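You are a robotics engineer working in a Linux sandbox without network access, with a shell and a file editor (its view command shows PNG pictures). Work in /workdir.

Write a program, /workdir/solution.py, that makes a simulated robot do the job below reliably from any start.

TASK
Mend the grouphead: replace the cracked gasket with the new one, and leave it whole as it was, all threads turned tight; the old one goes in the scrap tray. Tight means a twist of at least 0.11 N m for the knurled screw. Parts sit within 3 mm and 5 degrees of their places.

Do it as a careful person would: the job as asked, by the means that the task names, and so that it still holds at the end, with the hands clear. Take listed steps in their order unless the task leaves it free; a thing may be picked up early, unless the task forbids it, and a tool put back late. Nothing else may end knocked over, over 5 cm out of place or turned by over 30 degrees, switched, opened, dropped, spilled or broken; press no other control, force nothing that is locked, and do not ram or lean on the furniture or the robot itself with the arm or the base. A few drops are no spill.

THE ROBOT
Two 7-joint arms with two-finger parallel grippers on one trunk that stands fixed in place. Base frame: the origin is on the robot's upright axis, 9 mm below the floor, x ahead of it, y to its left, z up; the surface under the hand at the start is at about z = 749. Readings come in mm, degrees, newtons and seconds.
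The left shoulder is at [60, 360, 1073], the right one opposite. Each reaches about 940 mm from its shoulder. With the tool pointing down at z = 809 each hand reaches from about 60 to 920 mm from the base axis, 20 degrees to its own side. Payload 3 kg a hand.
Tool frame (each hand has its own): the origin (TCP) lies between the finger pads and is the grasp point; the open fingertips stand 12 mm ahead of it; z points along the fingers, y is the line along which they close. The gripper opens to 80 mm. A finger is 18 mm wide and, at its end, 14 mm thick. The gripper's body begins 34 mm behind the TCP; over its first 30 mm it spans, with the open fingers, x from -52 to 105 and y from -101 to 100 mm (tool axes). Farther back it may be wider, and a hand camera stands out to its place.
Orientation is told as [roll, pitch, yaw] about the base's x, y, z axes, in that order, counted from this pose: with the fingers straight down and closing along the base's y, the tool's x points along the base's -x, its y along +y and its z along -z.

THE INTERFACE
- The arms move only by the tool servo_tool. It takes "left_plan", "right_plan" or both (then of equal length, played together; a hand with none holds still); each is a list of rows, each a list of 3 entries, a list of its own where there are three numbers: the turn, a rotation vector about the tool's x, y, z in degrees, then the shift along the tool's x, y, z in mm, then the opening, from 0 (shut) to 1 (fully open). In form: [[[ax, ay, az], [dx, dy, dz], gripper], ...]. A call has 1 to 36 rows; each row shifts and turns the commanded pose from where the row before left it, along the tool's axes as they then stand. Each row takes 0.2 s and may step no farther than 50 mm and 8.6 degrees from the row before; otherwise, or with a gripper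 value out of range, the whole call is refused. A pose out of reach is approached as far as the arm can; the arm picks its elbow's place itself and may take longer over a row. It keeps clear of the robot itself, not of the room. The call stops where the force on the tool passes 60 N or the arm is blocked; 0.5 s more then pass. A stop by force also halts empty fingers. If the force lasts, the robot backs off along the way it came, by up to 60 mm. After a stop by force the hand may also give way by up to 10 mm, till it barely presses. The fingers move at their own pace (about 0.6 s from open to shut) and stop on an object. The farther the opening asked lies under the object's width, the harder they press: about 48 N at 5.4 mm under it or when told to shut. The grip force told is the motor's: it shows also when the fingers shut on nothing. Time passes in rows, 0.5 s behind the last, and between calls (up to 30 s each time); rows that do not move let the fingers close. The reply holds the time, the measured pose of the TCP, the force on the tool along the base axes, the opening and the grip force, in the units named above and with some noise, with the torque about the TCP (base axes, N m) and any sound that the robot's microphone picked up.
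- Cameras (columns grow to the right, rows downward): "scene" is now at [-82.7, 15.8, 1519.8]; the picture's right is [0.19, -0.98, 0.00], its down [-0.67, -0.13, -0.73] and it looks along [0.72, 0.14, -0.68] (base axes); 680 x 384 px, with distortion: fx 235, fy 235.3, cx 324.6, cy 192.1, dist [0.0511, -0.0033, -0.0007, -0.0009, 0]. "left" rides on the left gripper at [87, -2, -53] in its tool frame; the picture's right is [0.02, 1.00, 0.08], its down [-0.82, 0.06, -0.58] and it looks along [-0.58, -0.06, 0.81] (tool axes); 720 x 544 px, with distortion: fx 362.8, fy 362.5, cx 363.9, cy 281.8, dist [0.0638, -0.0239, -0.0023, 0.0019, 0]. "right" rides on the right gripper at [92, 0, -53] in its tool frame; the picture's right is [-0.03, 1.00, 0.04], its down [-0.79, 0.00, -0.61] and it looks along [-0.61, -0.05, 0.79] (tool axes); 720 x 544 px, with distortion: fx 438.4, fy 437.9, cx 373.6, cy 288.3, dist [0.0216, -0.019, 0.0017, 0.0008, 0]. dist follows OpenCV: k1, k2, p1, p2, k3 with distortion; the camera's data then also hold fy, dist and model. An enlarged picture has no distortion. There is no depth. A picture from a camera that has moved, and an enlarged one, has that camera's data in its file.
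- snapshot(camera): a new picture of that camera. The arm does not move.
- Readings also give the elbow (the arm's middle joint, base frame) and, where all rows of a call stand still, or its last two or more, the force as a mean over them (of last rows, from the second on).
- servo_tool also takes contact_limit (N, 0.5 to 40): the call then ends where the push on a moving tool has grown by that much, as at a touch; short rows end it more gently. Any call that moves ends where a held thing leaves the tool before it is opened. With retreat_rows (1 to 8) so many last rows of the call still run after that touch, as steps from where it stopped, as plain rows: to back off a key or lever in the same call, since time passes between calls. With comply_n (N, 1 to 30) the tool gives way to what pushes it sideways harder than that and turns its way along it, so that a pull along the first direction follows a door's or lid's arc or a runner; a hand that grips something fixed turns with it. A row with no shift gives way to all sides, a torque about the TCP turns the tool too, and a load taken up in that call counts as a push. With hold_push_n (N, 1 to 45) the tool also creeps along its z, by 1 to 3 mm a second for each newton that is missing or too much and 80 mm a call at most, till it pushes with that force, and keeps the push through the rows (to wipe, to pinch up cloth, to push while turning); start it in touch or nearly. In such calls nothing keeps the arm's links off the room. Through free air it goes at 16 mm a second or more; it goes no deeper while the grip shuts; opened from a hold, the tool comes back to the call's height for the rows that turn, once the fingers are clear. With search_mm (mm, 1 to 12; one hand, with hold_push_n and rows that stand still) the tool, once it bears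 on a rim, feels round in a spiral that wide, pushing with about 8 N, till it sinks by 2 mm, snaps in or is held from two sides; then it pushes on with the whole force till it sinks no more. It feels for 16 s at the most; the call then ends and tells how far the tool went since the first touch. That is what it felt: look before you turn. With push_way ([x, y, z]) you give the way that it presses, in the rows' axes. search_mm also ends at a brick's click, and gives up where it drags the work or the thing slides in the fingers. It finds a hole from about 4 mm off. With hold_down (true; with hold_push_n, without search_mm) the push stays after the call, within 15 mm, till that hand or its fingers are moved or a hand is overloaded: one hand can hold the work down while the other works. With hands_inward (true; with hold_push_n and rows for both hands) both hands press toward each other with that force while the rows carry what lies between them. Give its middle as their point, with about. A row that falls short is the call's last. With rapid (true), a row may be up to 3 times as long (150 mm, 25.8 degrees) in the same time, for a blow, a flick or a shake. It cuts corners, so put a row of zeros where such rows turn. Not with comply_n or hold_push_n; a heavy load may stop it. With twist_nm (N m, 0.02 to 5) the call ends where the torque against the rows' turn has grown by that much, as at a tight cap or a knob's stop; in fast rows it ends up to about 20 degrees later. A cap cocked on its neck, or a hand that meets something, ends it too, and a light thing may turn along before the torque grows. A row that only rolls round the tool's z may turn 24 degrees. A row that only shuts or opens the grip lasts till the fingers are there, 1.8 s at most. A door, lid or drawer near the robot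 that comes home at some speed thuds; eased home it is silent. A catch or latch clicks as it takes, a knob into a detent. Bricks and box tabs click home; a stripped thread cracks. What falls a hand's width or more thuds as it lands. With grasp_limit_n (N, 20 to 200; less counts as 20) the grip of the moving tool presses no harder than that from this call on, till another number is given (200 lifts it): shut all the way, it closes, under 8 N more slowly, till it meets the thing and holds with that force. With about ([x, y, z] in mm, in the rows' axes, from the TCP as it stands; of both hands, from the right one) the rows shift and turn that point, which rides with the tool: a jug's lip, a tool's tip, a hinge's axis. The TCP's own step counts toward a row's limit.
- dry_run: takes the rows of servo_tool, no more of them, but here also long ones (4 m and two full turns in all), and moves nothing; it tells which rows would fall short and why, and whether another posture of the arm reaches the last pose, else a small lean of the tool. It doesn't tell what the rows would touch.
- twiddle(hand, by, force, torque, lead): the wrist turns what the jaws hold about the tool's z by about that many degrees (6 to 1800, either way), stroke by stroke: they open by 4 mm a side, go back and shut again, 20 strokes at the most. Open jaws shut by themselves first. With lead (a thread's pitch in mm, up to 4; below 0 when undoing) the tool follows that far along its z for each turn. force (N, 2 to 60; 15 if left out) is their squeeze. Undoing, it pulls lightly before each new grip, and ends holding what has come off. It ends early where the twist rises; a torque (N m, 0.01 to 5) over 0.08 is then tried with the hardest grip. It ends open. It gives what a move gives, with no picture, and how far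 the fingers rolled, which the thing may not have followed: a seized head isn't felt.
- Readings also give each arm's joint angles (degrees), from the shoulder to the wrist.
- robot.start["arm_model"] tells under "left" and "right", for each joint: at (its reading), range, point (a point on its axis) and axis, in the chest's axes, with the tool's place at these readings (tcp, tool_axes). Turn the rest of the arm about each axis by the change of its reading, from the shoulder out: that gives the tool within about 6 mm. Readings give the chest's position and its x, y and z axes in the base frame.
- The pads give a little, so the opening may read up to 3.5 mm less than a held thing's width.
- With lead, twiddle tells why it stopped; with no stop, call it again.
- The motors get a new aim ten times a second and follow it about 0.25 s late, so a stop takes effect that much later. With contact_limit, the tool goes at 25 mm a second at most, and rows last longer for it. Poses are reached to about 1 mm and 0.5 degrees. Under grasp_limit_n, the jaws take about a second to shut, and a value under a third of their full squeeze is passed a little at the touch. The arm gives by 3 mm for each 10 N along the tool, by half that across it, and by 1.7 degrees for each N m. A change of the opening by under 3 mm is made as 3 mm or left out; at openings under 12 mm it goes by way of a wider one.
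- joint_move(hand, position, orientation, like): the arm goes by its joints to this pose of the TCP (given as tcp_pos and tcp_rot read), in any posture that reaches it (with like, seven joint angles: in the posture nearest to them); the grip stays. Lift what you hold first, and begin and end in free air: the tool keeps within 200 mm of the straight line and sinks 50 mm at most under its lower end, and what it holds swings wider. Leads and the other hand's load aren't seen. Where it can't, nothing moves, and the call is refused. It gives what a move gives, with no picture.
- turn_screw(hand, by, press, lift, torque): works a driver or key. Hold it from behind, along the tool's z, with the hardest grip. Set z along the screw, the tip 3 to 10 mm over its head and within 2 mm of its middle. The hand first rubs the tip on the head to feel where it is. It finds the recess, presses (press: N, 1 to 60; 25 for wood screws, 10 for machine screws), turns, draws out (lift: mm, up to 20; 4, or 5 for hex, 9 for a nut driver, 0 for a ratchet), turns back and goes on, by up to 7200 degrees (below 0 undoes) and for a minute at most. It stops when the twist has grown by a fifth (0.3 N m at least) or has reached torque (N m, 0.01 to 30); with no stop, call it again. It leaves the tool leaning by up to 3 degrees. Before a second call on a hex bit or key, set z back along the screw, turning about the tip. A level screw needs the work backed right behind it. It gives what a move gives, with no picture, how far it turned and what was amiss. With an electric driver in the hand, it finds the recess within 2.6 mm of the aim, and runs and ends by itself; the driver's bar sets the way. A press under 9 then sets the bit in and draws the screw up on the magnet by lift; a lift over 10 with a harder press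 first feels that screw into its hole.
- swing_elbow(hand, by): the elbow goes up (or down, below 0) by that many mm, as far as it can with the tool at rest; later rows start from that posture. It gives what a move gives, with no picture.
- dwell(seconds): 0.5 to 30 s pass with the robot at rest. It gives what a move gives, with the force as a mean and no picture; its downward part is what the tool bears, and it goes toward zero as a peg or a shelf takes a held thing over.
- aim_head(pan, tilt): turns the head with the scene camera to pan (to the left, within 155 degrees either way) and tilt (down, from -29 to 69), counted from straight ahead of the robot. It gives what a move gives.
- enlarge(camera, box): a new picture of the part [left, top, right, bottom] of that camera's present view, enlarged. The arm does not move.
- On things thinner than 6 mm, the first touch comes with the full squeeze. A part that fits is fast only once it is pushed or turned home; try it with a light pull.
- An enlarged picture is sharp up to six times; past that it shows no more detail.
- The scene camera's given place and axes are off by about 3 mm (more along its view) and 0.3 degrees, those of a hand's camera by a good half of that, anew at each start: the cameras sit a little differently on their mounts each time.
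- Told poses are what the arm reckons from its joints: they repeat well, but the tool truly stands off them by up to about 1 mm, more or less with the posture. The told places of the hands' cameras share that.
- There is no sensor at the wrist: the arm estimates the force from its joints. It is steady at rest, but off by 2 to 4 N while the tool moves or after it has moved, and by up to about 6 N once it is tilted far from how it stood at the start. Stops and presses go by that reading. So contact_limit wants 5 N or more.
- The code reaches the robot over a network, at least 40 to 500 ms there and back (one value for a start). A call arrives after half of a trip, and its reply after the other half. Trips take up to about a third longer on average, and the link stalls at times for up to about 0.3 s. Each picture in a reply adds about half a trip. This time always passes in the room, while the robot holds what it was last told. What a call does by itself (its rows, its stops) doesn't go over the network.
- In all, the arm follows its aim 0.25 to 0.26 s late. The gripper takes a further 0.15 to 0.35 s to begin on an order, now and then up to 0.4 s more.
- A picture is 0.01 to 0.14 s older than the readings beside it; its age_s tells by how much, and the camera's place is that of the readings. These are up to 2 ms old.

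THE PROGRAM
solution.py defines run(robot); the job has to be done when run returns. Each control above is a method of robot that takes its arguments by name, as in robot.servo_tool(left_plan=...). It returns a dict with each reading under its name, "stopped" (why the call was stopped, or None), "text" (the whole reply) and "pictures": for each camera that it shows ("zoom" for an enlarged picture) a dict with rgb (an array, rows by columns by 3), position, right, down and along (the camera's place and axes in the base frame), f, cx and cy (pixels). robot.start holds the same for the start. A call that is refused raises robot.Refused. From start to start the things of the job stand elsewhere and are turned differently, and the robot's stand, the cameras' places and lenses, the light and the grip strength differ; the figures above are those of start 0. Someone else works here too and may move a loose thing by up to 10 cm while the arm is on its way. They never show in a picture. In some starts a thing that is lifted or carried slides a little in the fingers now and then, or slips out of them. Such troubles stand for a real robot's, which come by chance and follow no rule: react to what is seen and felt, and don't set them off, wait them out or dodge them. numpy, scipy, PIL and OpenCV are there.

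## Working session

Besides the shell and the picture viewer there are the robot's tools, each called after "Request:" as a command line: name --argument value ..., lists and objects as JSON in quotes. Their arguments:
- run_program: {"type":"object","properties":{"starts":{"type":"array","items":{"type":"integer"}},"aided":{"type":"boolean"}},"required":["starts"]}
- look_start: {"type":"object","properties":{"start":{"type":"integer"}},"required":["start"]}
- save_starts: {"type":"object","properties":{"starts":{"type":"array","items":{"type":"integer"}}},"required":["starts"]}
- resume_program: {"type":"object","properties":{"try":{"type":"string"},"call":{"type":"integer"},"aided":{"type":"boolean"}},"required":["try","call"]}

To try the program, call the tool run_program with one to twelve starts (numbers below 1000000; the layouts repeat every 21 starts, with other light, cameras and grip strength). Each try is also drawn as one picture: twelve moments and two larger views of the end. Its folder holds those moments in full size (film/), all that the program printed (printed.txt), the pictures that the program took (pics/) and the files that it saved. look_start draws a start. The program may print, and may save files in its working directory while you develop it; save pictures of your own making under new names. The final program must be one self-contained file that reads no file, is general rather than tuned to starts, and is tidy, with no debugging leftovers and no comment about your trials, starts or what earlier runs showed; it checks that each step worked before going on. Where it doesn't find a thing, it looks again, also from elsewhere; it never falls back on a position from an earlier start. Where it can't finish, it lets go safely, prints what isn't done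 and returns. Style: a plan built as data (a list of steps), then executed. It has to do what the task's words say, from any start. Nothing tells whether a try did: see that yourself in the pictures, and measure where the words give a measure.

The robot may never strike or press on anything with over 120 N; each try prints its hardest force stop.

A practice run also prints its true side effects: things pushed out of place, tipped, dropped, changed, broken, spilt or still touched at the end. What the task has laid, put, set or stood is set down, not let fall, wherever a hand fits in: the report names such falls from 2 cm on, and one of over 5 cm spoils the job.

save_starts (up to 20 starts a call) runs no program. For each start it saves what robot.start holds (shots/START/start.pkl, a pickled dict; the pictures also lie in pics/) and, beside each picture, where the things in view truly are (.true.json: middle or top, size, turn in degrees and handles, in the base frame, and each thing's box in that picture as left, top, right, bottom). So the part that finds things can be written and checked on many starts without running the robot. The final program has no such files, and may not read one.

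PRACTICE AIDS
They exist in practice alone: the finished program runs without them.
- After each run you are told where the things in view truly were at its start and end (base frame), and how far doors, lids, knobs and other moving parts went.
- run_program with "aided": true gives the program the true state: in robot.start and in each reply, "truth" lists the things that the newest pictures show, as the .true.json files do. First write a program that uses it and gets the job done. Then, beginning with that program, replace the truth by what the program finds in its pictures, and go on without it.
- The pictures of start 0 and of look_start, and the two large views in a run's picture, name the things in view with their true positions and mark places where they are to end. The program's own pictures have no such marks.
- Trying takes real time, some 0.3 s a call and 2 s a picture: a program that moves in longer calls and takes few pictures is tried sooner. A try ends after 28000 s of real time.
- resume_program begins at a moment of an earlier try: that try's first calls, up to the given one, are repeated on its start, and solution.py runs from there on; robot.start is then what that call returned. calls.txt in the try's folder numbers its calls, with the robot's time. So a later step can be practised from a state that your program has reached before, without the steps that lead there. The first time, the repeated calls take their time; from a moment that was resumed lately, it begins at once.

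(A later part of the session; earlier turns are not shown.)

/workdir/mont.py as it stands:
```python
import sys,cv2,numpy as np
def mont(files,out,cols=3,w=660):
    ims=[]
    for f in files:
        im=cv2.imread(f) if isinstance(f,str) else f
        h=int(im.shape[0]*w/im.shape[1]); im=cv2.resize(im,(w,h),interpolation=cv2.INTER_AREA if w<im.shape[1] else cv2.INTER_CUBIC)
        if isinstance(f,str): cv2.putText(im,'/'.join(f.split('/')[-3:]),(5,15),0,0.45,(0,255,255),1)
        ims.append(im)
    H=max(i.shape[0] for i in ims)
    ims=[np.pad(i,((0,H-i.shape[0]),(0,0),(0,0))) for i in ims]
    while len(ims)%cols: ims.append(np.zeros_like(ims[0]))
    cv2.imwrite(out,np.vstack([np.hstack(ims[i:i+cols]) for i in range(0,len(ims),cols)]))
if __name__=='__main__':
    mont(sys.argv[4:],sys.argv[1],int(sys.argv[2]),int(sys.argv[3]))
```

```bash
cd /workdir && P=runs/070_start92011/pics; python3 mont.py m.png 4 480 $P/143_left.png $P/148_zoom.png $P/151_zoom.png $P/168_zoom.png $P/170_zoom.png $P/176_zoom.png $P/179_left.png $P/184_zoom.png $P/187_left.png $P/189_zoom.png $P/207_zoom.png $P/211_left.png
```

```text
(no output)
```

View /workdir/m.png

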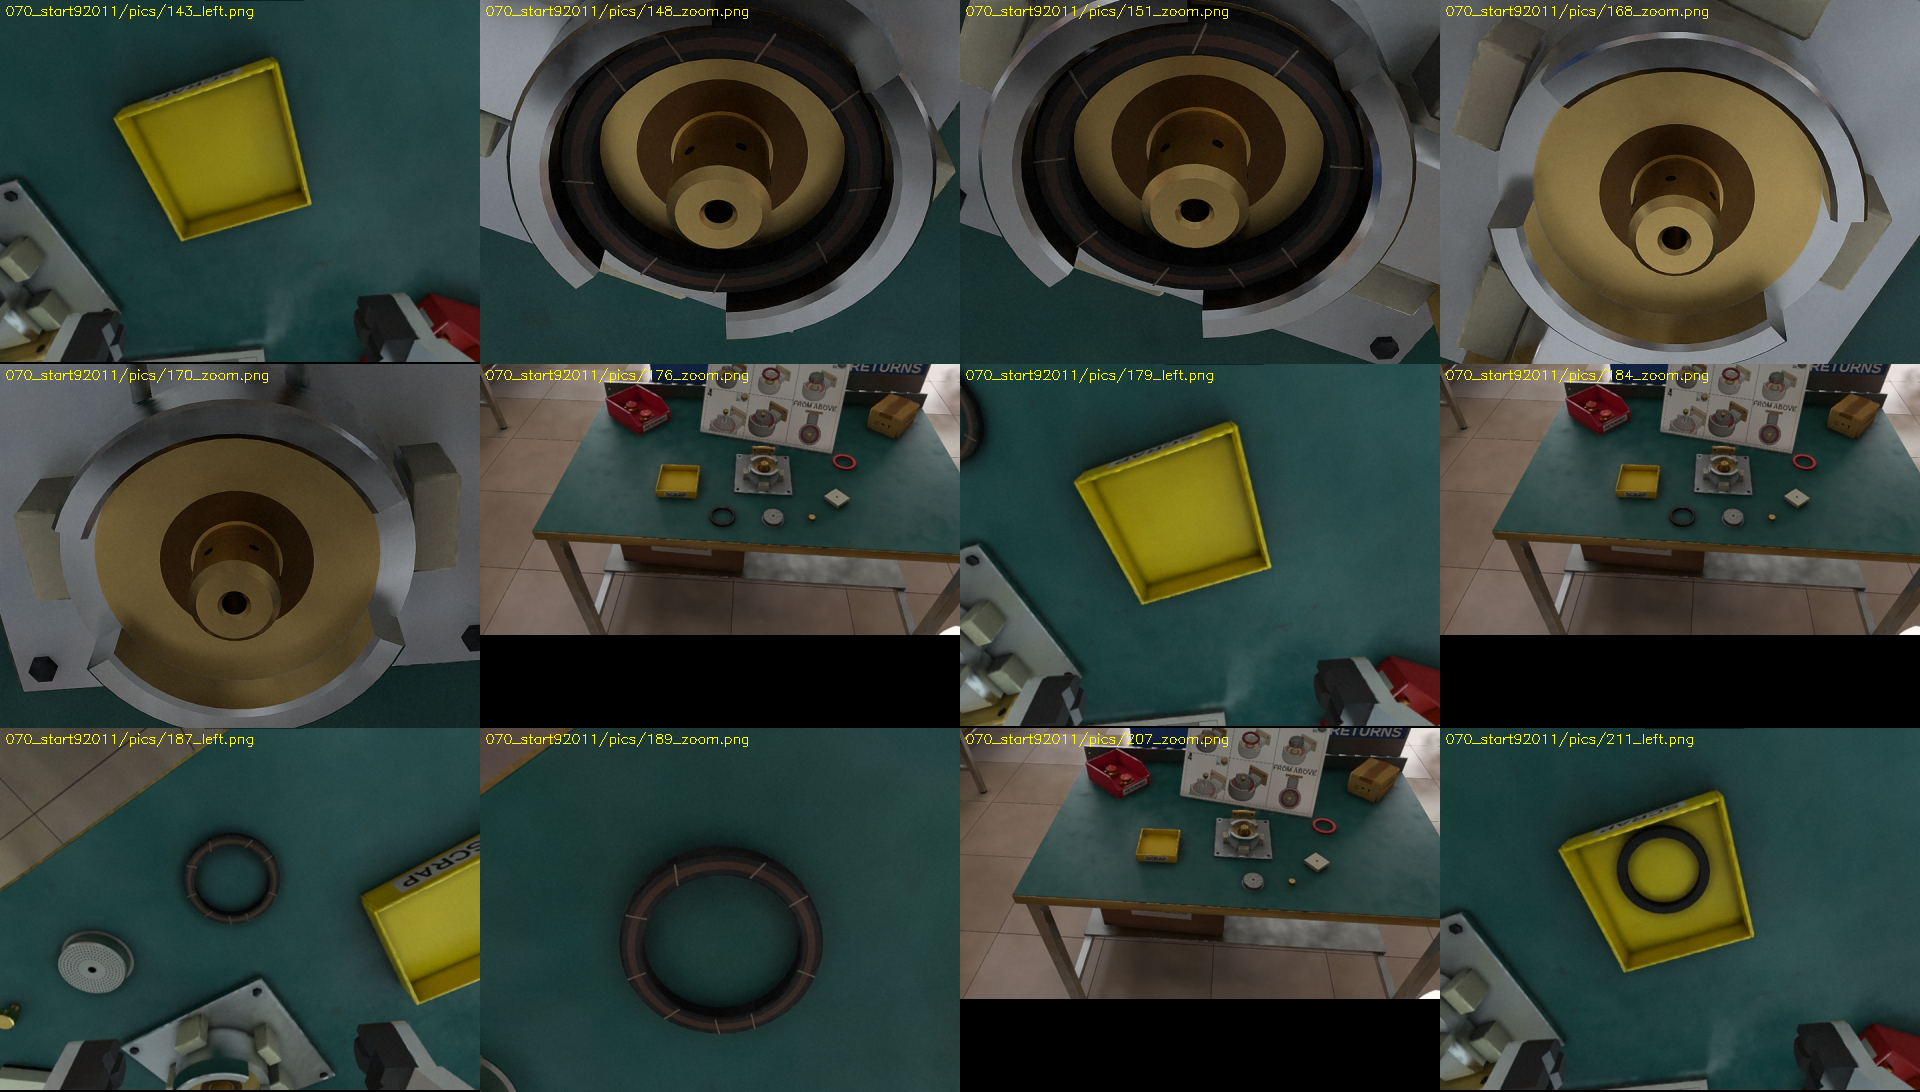

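```bash
cd /workdir && P=runs/070_start92011/pics; python3 - <<E
from PIL import Image
a=Image.open("$P/207_zoom.png"); print(a.size)
w,h=a.size
a=a.crop((int(w*.30),int(h*.33),int(w*.55),int(h*.56))).resize((900,470),Image.LANCZOS)
b=Image.open("$P/206_scene.png"); print(b.size)
b=b.resize((1360,768),Image.LANCZOS)
m=Image.new("RGB",(1360,1240)); m.paste(a,(0,0)); m.paste(b,(0,470)); m.save("m.png")
E
cat debug_tail.py; cat exp_lib.py; cat exp.sh; cat build.sh
```

```text
(680, 385)
(680, 384)


_run = run
def run(robot):
    import sys, traceback
    np.set_printoptions(precision=2, suppress=True, linewidth=200)
    log = open('log.txt', 'w'); joints = open('joints.txt', 'w')
    class Tee:
        def __init__(s, o): s.o = o
        def write(s, t):
            if t.startswith(('Stopped', 'Done: clear')): s.o.write(t[:110] + '\n')
            log.write(t); log.flush()
        def flush(s): s.o.flush()
    class P:
        Refused = robot.Refused
        start = robot.start
        n = 0
        def __getattr__(s, name):
            f = getattr(robot, name)
            def g(**k):
                r = f(**k); P.n += 1
                st = '>'.join(x.name for x in traceback.extract_stack()[:-1] if x.filename.endswith('solution.py') and x.name not in ('run', 'play', 'follow', '<listcomp>'))
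                h = k.get('hand') or ('left' if 'left_plan' in k else 'right' if 'right_plan' in k else None)
                t = '%d t%.0f %s %s ' % (P.n, r.get('time', -1), st, name if name != 'servo_tool' else '')
                if h: t += '%s %s %s w%.1f F%s M%.2f %s %s' % (h[0], r[h + '_tcp_pos'], r[h + '_tcp_rot'], r[h + '_width'], r[h + '_wrist_force'], r[h + '_moment'][2], 'e%.0f ' % r[h + '_elbow'][2] + (r['stopped'] or '').replace('the force on the tool changed by as much as was asked','TOUCH').split('; the commanded')[0], {a: b for a, b in r.items() if 'sound' in a or 'heard' in a} or '')
                t += ' '.join(l[:160] for l in r.get('text', '').split('\n') if not l.startswith(('time', 'left_', 'right_', 'chest', 'head', 'stopped', 'pic', 'left joints', 'right joints')) and name not in ('snapshot', 'enlarge'))
                log.write(t + '\n'); log.flush()
                if h: print(P.n, h, r[h + '_joint angles'], r[h + '_elbow'], file=joints, flush=True)
                return r
            return g
    def short(v):
        if isinstance(v, Round): return 'R(%s t%.1f b%.0f)' % (v.middle, v.tilt, bearing(v.normal))
        if isinstance(v, (tuple, list)): return '(' + ' '.join(short(x) for x in v[:4]) + ')'
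        if isinstance(v, np.ndarray): return str(v) if v.size < 8 else '#%d' % len(v)
        if isinstance(v, Arm): return v.name
        if isinstance(v, Hold): return 'H(%s %d %d)' % (v.arm.name, v.side, v.lean)
        if isinstance(v, View): return ''
        return '%.2f' % v if isinstance(v, float) else str(v)
    def watch(f, name):
        def play(*a, **k):
            r = f(*a, **k)
            if not (name.startswith('fit_') and sys._getframe(1).f_code.co_name in ('<genexpr>', '<listcomp>', 'parts_at')):
                log.write('= %s %s\n' % (name, short(r)))
            if name == 'measure_grouphead': j = a[0]; print('measured', j.axis, j.size, j.yaw, j.worker.mount_error)
            return r
        return play
    for n in 'find_screen find_screw find_head fit_walls find_upturned_screen find_gasket find_post find_tray'.split(): globals()[n] = watch(globals()[n], n)
    for n in 'measure_grouphead see_screen in_seat feel_head turn_home pick_screw pick_screen insert_screw insert_gasket pick_gasket pull_gasket carry deliver'.split(): setattr(Job, n, watch(getattr(Job, n), n))
    PLAN[:] = [(n, getattr(Job, f.__name__, f)) for n, f in PLAN]
    o = sys.stdout; sys.stdout = Tee(o)
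    try: _run(P())
    finally: sys.stdout = o
def T(robot,cam,names=('knurled screw','group screen')):
    r=robot.snapshot(camera=cam)
    return ' '.join('%s %s t%s'%(t['name'].split()[1],[int(v) for v in t['centre']],t.get('tilt')) for t in r['truth'] if t['name'] in names)
def J(robot,axis,size,yaw,err,hand):
    j=Job(robot); j.axis=np.array(axis,float); j.bench_z=axis[2]; j.size=size; j.yaw=yaw
    j.worker=j.arms[hand]; j.worker.mount_error=np.array(err); j.screen_at=j.on_axis(SCREEN_TOP)
    if j.worker.width<20: j.worker.opening=0.0
    return j
#!/bin/sh
# experiment: library + given run() from stdin
cd /workdir; cat src/*.py > solution.py; cat >> solution.py; cat debug_tail.py >> solution.py
#!/bin/sh
cd /workdir; cat src/*.py > solution.py; [ "$1" = final ] || cat debug_tail.py >> solution.py; python3 -c "import ast;ast.parse(open('solution.py').read())"; python3 -m pyflakes solution.py 2>/dev/null; wc -l solution.py
```

View /workdir/m.png

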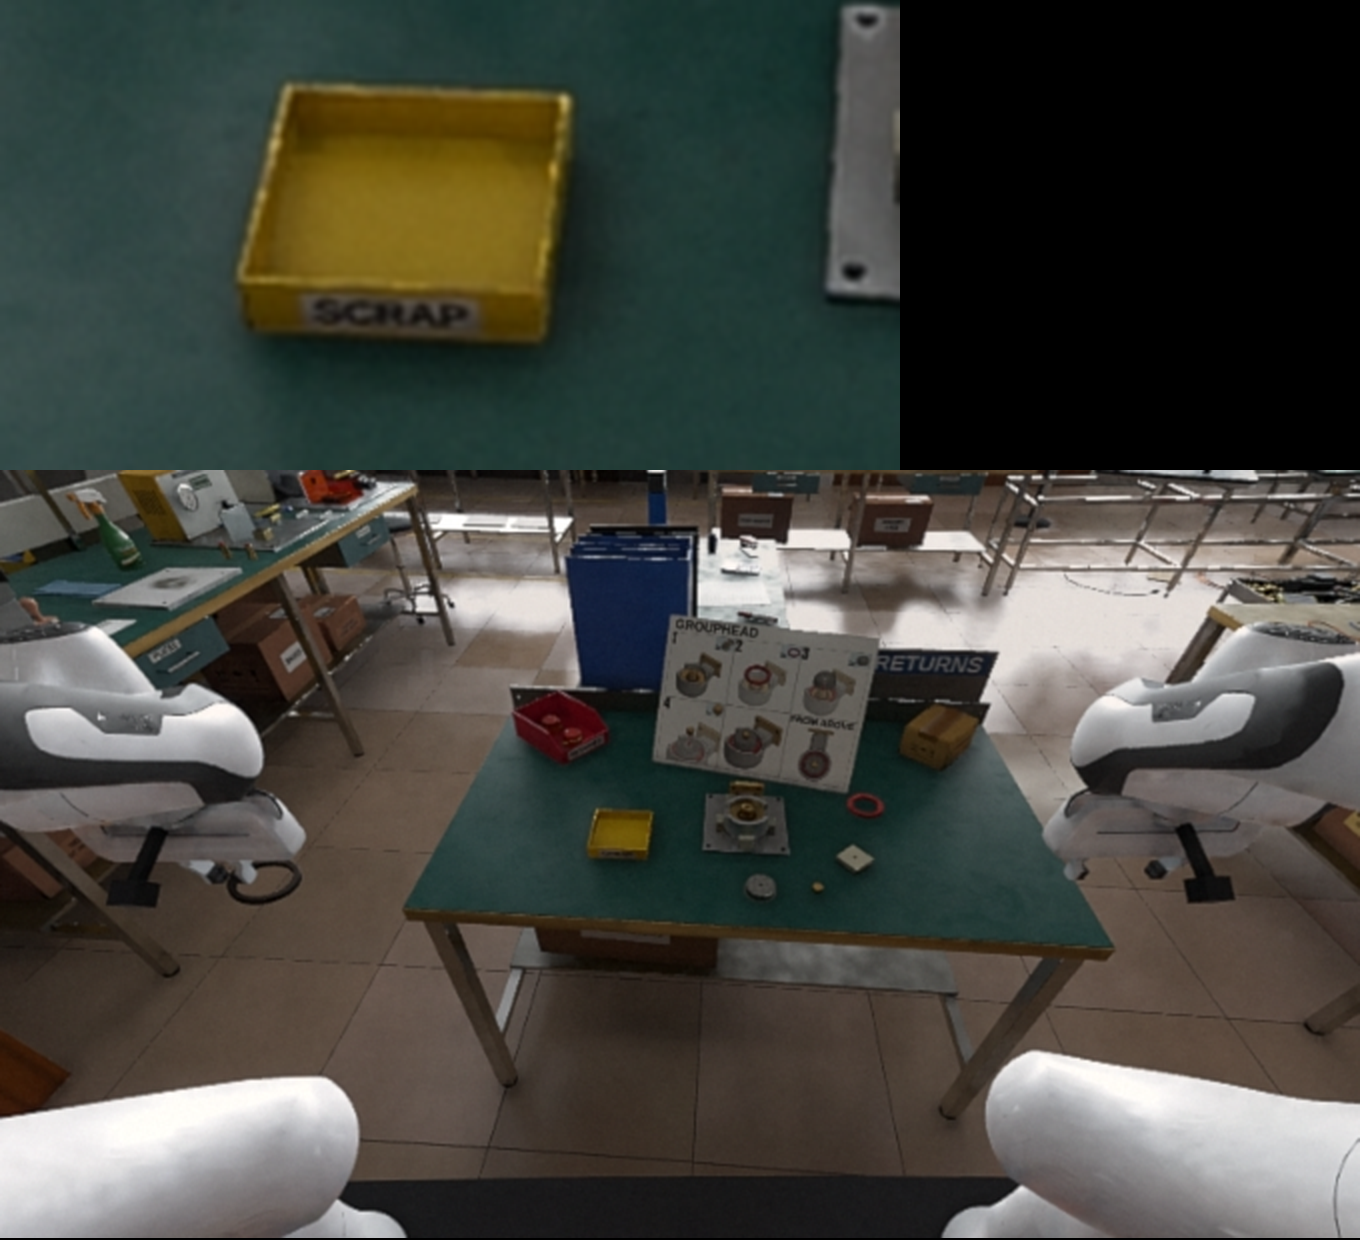

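```bash
cd /workdir; cat > solution.py <<'E'
def run(robot):
    print(robot.start["text"])
    r = robot.snapshot(camera="left")
    r = robot.dwell(seconds=1.0)
    print(r["left_width"], r["left_finger_force"], r["left_tcp_pos"], r["left_wrist_force"])
E
```

```text
(no output)
```

Request:
resume_program --try "070_start92011" --call 175

```text
start 92011: the program ran to its end; ended at 505 s after 2 calls; force stops 0; side effects: bg old is still touched; picture: runs/071_start92011/film.png
truly, at the start (base frame, mm): new gasket middle [859.0, -396.0, 753.0], turned -179.0 degrees; group screen middle [781.0, -137.0, 812.0], turned -94.0 degrees; knurled screw middle [781.0, -137.0, 820.0], turned -94.0 degrees; cracked gasket middle [781.0, -137.0, 800.0], turned -94.0 degrees; scrap tray top [765.0, 110.0, 753.0], turned -93.0 degrees; scrap tray middle [765.0, 110.0, 762.0], turned -93.0 degrees; screw holder middle [694.0, -335.0, 757.0], turned -142.0 degrees; returned grouphead middle [806.0, -139.0, 787.0], turned -94.0 degrees
truly, at the end (base frame, mm): new gasket middle [859.0, -396.0, 753.0], turned -179.0 degrees; group screen middle [624.0, -151.0, 757.0], turned -95.0 degrees; knurled screw middle [617.0, -251.0, 758.0], turned -26.0 degrees; cracked gasket middle [762.0, 105.0, 757.0], turned -91.0 degrees; scrap tray top [764.0, 109.0, 753.0], turned -93.0 degrees; scrap tray middle [764.0, 109.0, 762.0], turned -93.0 degrees; returned grouphead middle [805.0, -139.0, 787.0], turned -94.0 degrees; parts bin middle [1124.0, 277.0, 783.0], turned -44.0 degrees; flow meter middle [1153.0, 307.0, 769.0], turned -97.0 degrees; leaflet middle [1063.0, -184.0, 889.0], turned -106.0 degrees; screw holder middle [694.0, -335.0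, 757.0], turned -142.0 degrees
time: 502.4
left_tcp_pos: [786.7, 129.5, 767.0]
left_tcp_rot: [-0.2, 0.0, -48.6]
left_wrist_force: [0.9, 0.8, 1.8]
left_mean force: [0.94, 1.07, 1.37]
left_moment: [0.05, 0.06, 0.22]
left_width: 16.5
left_finger_force: 0.0
left_joint angles: [14.3, 63.4, 5.0, 64.0, -5.5, 52.9, -28.7]
left_elbow: [368.0, 274.0, 1141.0]
right_tcp_pos: [400.9, -521.3, 1030.2]
right_tcp_rot: [-0.1, 0.0, 0.4]
right_wrist_force: [-0.9, 0.4, 3.7]
right_mean force: [-0.89, 0.38, 3.71]
right_moment: [0.06, 0.08, -0.07]
right_width: 79.7
right_finger_force: 0.0
right_joint angles: [-24.3, -27.4, -1.0, 152.7, -0.6, 54.7, -25.2]
right_elbow: [-6.2, -332.1, 1391.9]
left joints allow a turn about the tool's z of: [190.0, -160.0]
chest position: [0.1, 0.1, 1073.0]
chest axes: [[1.0, 0.0, 0.0], [0.0, 1.0, 0.0], [0.0, 0.0, 1.0]]
head pan, tilt: [0.0, 43.0]
16.5 0.2 [786.7, 129.5, 767.0] [0.6, 0.6, 1.7]
```

```bash
cd /workdir && cat > solution.py <<'E'
def run(robot):
    def show(r):
        print(r["left_width"], r["left_finger_force"], r["left_tcp_pos"], r["left_wrist_force"], r["stopped"])
        r = robot.snapshot(camera="left")
        print([(t['centre'], t.get('tilt')) for t in r['truth'] if t['name']=='cracked gasket'])
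    show(robot.dwell(seconds=.5))
    show(robot.servo_tool(left_plan=[[[0,0,0],[0,0,-6.25],16.5/80]]*4))
    show(robot.servo_tool(left_plan=[[[0,0,0],[0,0,-6.25],16.5/80]]*4))
E
```

```text
(no output)
```

Request:
resume_program --try "070_start92011" --call 175 --aided true

```text
start 92011: the program ran to its end; ended at 509 s after 6 calls; force stops 0; side effects: bg old is still touched; picture: runs/072_start92011/film.png
truly, at the start (base frame, mm): new gasket middle [859.0, -396.0, 753.0], turned -179.0 degrees; group screen middle [781.0, -137.0, 812.0], turned -94.0 degrees; knurled screw middle [781.0, -137.0, 820.0], turned -94.0 degrees; cracked gasket middle [781.0, -137.0, 800.0], turned -94.0 degrees; scrap tray top [765.0, 110.0, 753.0], turned -93.0 degrees; scrap tray middle [765.0, 110.0, 762.0], turned -93.0 degrees; screw holder middle [694.0, -335.0, 757.0], turned -142.0 degrees; returned grouphead middle [806.0, -139.0, 787.0], turned -94.0 degrees
truly, at the end (base frame, mm): new gasket middle [859.0, -396.0, 753.0], turned -179.0 degrees; group screen middle [624.0, -151.0, 757.0], turned -95.0 degrees; knurled screw middle [617.0, -251.0, 758.0], turned -26.0 degrees; cracked gasket middle [762.0, 105.0, 805.0], turned -91.0 degrees; scrap tray top [764.0, 109.0, 753.0], turned -93.0 degrees; scrap tray middle [764.0, 109.0, 762.0], turned -93.0 degrees; returned grouphead middle [805.0, -139.0, 787.0], turned -94.0 degrees; parts bin middle [1124.0, 277.0, 783.0], turned -44.0 degrees; leaflet middle [1063.0, -184.0, 889.0], turned -106.0 degrees; screw holder middle [694.0, -335.0, 757.0], turned -142.0 degrees
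16.5 0.2 [786.7, 129.5, 767.0] [0.5, 0.6, 1.8] None
[([762.0, 105.0, 757.0], 0)]
16.5 0.1 [786.9, 129.8, 791.9] [-0.3, 2.3, 0.9] None
[([762.0, 105.0, 781.0], 2)]
16.5 0.1 [786.5, 129.7, 817.0] [-0.9, 1.2, 0.7] None
[([762.0, 105.0, 805.0], 3)]
```

```bash
cd /workdir && ls runs/072_start92011/pics | grep png; python3 mont.py m.png 3 640 $(ls runs/072_start92011/pics/*left.png | tail -3)
```

```text
207_left.png
209_left.png
211_left.png
```

View /workdir/m.png

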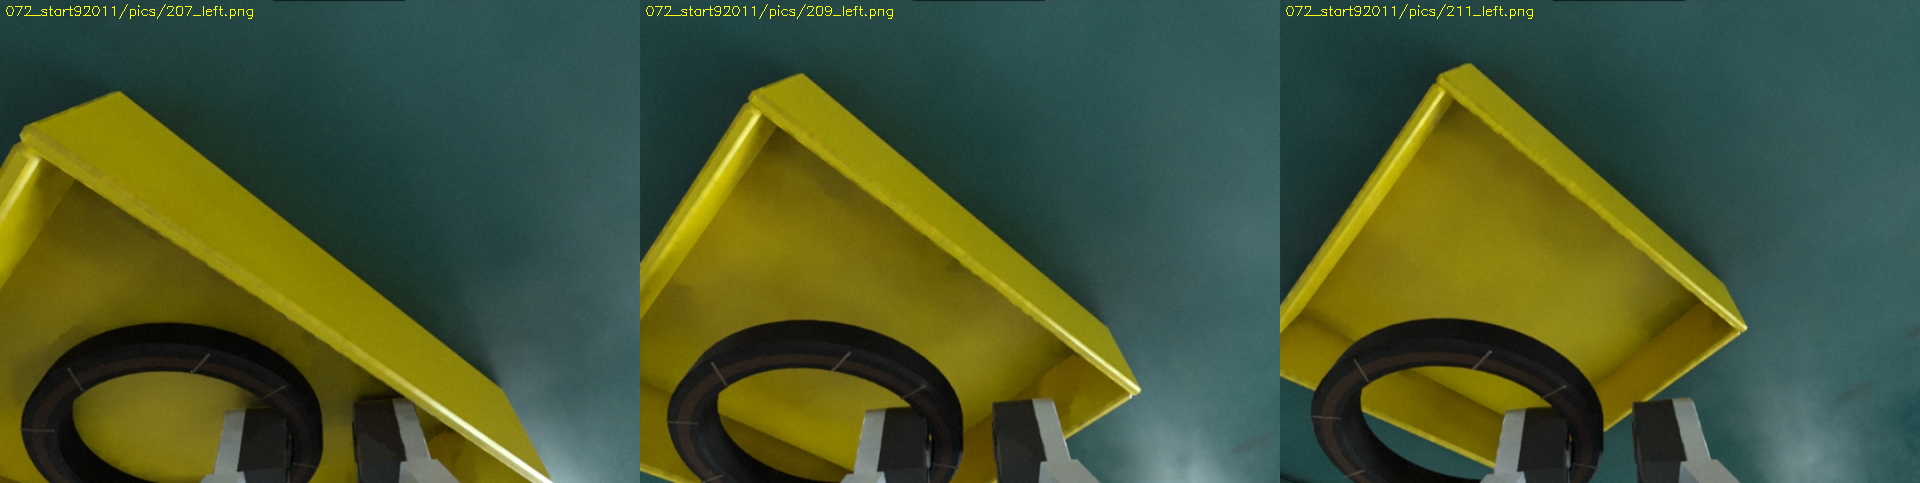

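```bash
cd /workdir; cat > solution.py <<'E'
def run(robot):
    def show(n, r):
        s = robot.snapshot(camera="left")
        print(n, r["left_width"], r["left_tcp_pos"], r["left_wrist_force"], r["stopped"], [(t['centre'], t.get('tilt')) for t in s['truth'] if t['name']=='cracked gasket'])
    def mv(rows, **k): return robot.servo_tool(left_plan=rows, **k)
    o = 16.5/80
    def test(n):
        show(n, mv([[[0,0,0],[0,0,-6],o]]*2))
        mv([[[0,0,0],[0,0,6],o]]*2)
    test('base')
    # down 1.5 and toward ring's middle (tool -y)
    show('down+side', mv([[[0,0,0],[0,-1,0.7],o]]*3))
    mv([[[0,0,0],[0,0,-2.1],o]])
    test('after down+side')
    show('roll', mv([[[0,0,8],[0,0,0],o],[[0,0,-16],[0,0,0],o],[[0,0,8],[0,0,0],o]]))
    test('after roll')
    mv([[[0,0,0],[0,0,0],0]]*2, grasp_limit_n=20)
    show('regrip', mv([[[0,0,0],[0,0,0],o]]*2, grasp_limit_n=200))
    test('after regrip')
E
```

```text
(no output)
```

Request:
resume_program --try "070_start92011" --call 175 --aided true

```text
start 92011: the program ran to its end; ended at 524 s after 20 calls; force stops 0; side effects: the hand isn't clear of bg old; picture: runs/073_start92011/film.png
truly, at the start (base frame, mm): new gasket middle [859.0, -396.0, 753.0], turned -179.0 degrees; group screen middle [781.0, -137.0, 812.0], turned -94.0 degrees; knurled screw middle [781.0, -137.0, 820.0], turned -94.0 degrees; cracked gasket middle [781.0, -137.0, 800.0], turned -94.0 degrees; scrap tray top [765.0, 110.0, 753.0], turned -93.0 degrees; scrap tray middle [765.0, 110.0, 762.0], turned -93.0 degrees; screw holder middle [694.0, -335.0, 757.0], turned -142.0 degrees; returned grouphead middle [806.0, -139.0, 787.0], turned -94.0 degrees
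truly, at the end (base frame, mm): new gasket middle [859.0, -396.0, 753.0], turned -179.0 degrees; group screen middle [624.0, -151.0, 757.0], turned -95.0 degrees; knurled screw middle [617.0, -251.0, 758.0], turned -26.0 degrees; cracked gasket middle [762.0, 107.0, 757.0], turned -90.0 degrees; scrap tray top [760.0, 107.0, 753.0], turned -94.0 degrees; scrap tray middle [760.0, 107.0, 762.0], turned -94.0 degrees; returned grouphead middle [805.0, -139.0, 787.0], turned -94.0 degrees; parts bin middle [1124.0, 277.0, 783.0], turned -44.0 degrees; flow meter middle [1153.0, 307.0, 769.0], turned -97.0 degrees; leaflet middle [1063.0, -184.0, 889.0], turned -106.0 degrees; screw holder middle [694.0, -335.0, 757.0], turned -142.0 degrees
base 16.5 [787.0, 129.6, 778.8] [0.6, 1.5, -0.7] None [([762.0, 105.0, 768.0], 2)]
down+side 16.3 [785.3, 128.0, 767.1] [0.2, 3.1, 3.4] None [([760.0, 104.0, 757.0], 0)]
after down+side 16.5 [784.9, 128.1, 778.4] [-0.3, 2.0, -0.3] None [([760.0, 103.0, 767.0], 2)]
roll 16.5 [784.2, 127.1, 767.1] [-1.1, 0.8, 3.0] None [([759.0, 103.0, 757.0], 0)]
after roll 16.5 [784.9, 128.1, 778.8] [-0.7, 1.7, 1.7] None [([761.0, 103.0, 769.0], 1)]
regrip 16.2 [784.5, 127.7, 767.0] [-1.5, 1.2, 0.9] None [([762.0, 107.0, 757.0], 0)]
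after regrip 16.2 [784.6, 127.7, 778.6] [0.1, 1.5, 0.2] None [([762.0, 107.0, 757.0], 0)]
```

```bash
cd /workdir && cat > solution.py <<'E'
def run(robot):
    def z():
        s = robot.snapshot(camera="left")
        return [t['centre'] for t in s['truth'] if t['name']=='cracked gasket'][0]
    def mv(rows, **k): return robot.servo_tool(left_plan=rows, **k)
    o = 16.5/80
    def test(n):
        mv([[[0,0,0],[0,0,-7],o]]*2); print(n, z())
        mv([[[0,0,0],[0,0,2.7],o]]*5, contact_limit=6)
    test('base')
    for i in range(8):
        mv([[[0,0,0],[0,0,0],0]]*2, grasp_limit_n=20)
        mv([[[0,0,0],[0,0,0],o]]*2, grasp_limit_n=200)
        test('regrip')
E
```

```text
(no output)
```

Request:
resume_program --try "070_start92011" --call 175 --aided true

```text
start 92011: the program ran to its end; ended at 566 s after 43 calls; force stops 0; side effects: the hand isn't clear of bg old; picture: runs/074_start92011/film.png
truly, at the start (base frame, mm): new gasket middle [859.0, -396.0, 753.0], turned -179.0 degrees; group screen middle [781.0, -137.0, 812.0], turned -94.0 degrees; knurled screw middle [781.0, -137.0, 820.0], turned -94.0 degrees; cracked gasket middle [781.0, -137.0, 800.0], turned -94.0 degrees; scrap tray top [765.0, 110.0, 753.0], turned -93.0 degrees; scrap tray middle [765.0, 110.0, 762.0], turned -93.0 degrees; screw holder middle [694.0, -335.0, 757.0], turned -142.0 degrees; returned grouphead middle [806.0, -139.0, 787.0], turned -94.0 degrees
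truly, at the end (base frame, mm): new gasket middle [859.0, -396.0, 753.0], turned -179.0 degrees; group screen middle [624.0, -151.0, 757.0], turned -95.0 degrees; knurled screw middle [617.0, -251.0, 758.0], turned -26.0 degrees; cracked gasket middle [764.0, 109.0, 757.0], turned -92.0 degrees; scrap tray top [764.0, 111.0, 753.0], turned -94.0 degrees; scrap tray middle [764.0, 111.0, 762.0], turned -94.0 degrees; returned grouphead middle [805.0, -139.0, 787.0], turned -94.0 degrees; parts bin middle [1124.0, 277.0, 783.0], turned -44.0 degrees; flow meter middle [1153.0, 307.0, 769.0], turned -97.0 degrees; leaflet middle [1063.0, -184.0, 889.0], turned -106.0 degrees; screw holder middle [694.0, -335.0, 757.0], turned -142.0 degrees
base [762.0, 105.0, 770.0]
regrip [764.0, 105.0, 757.0]
regrip [764.0, 109.0, 757.0]
regrip [764.0, 108.0, 757.0]
regrip [764.0, 108.0, 757.0]
regrip [764.0, 108.0, 757.0]
regrip [764.0, 109.0, 757.0]
regrip [764.0, 109.0, 757.0]
regrip [764.0, 109.0, 757.0]
```

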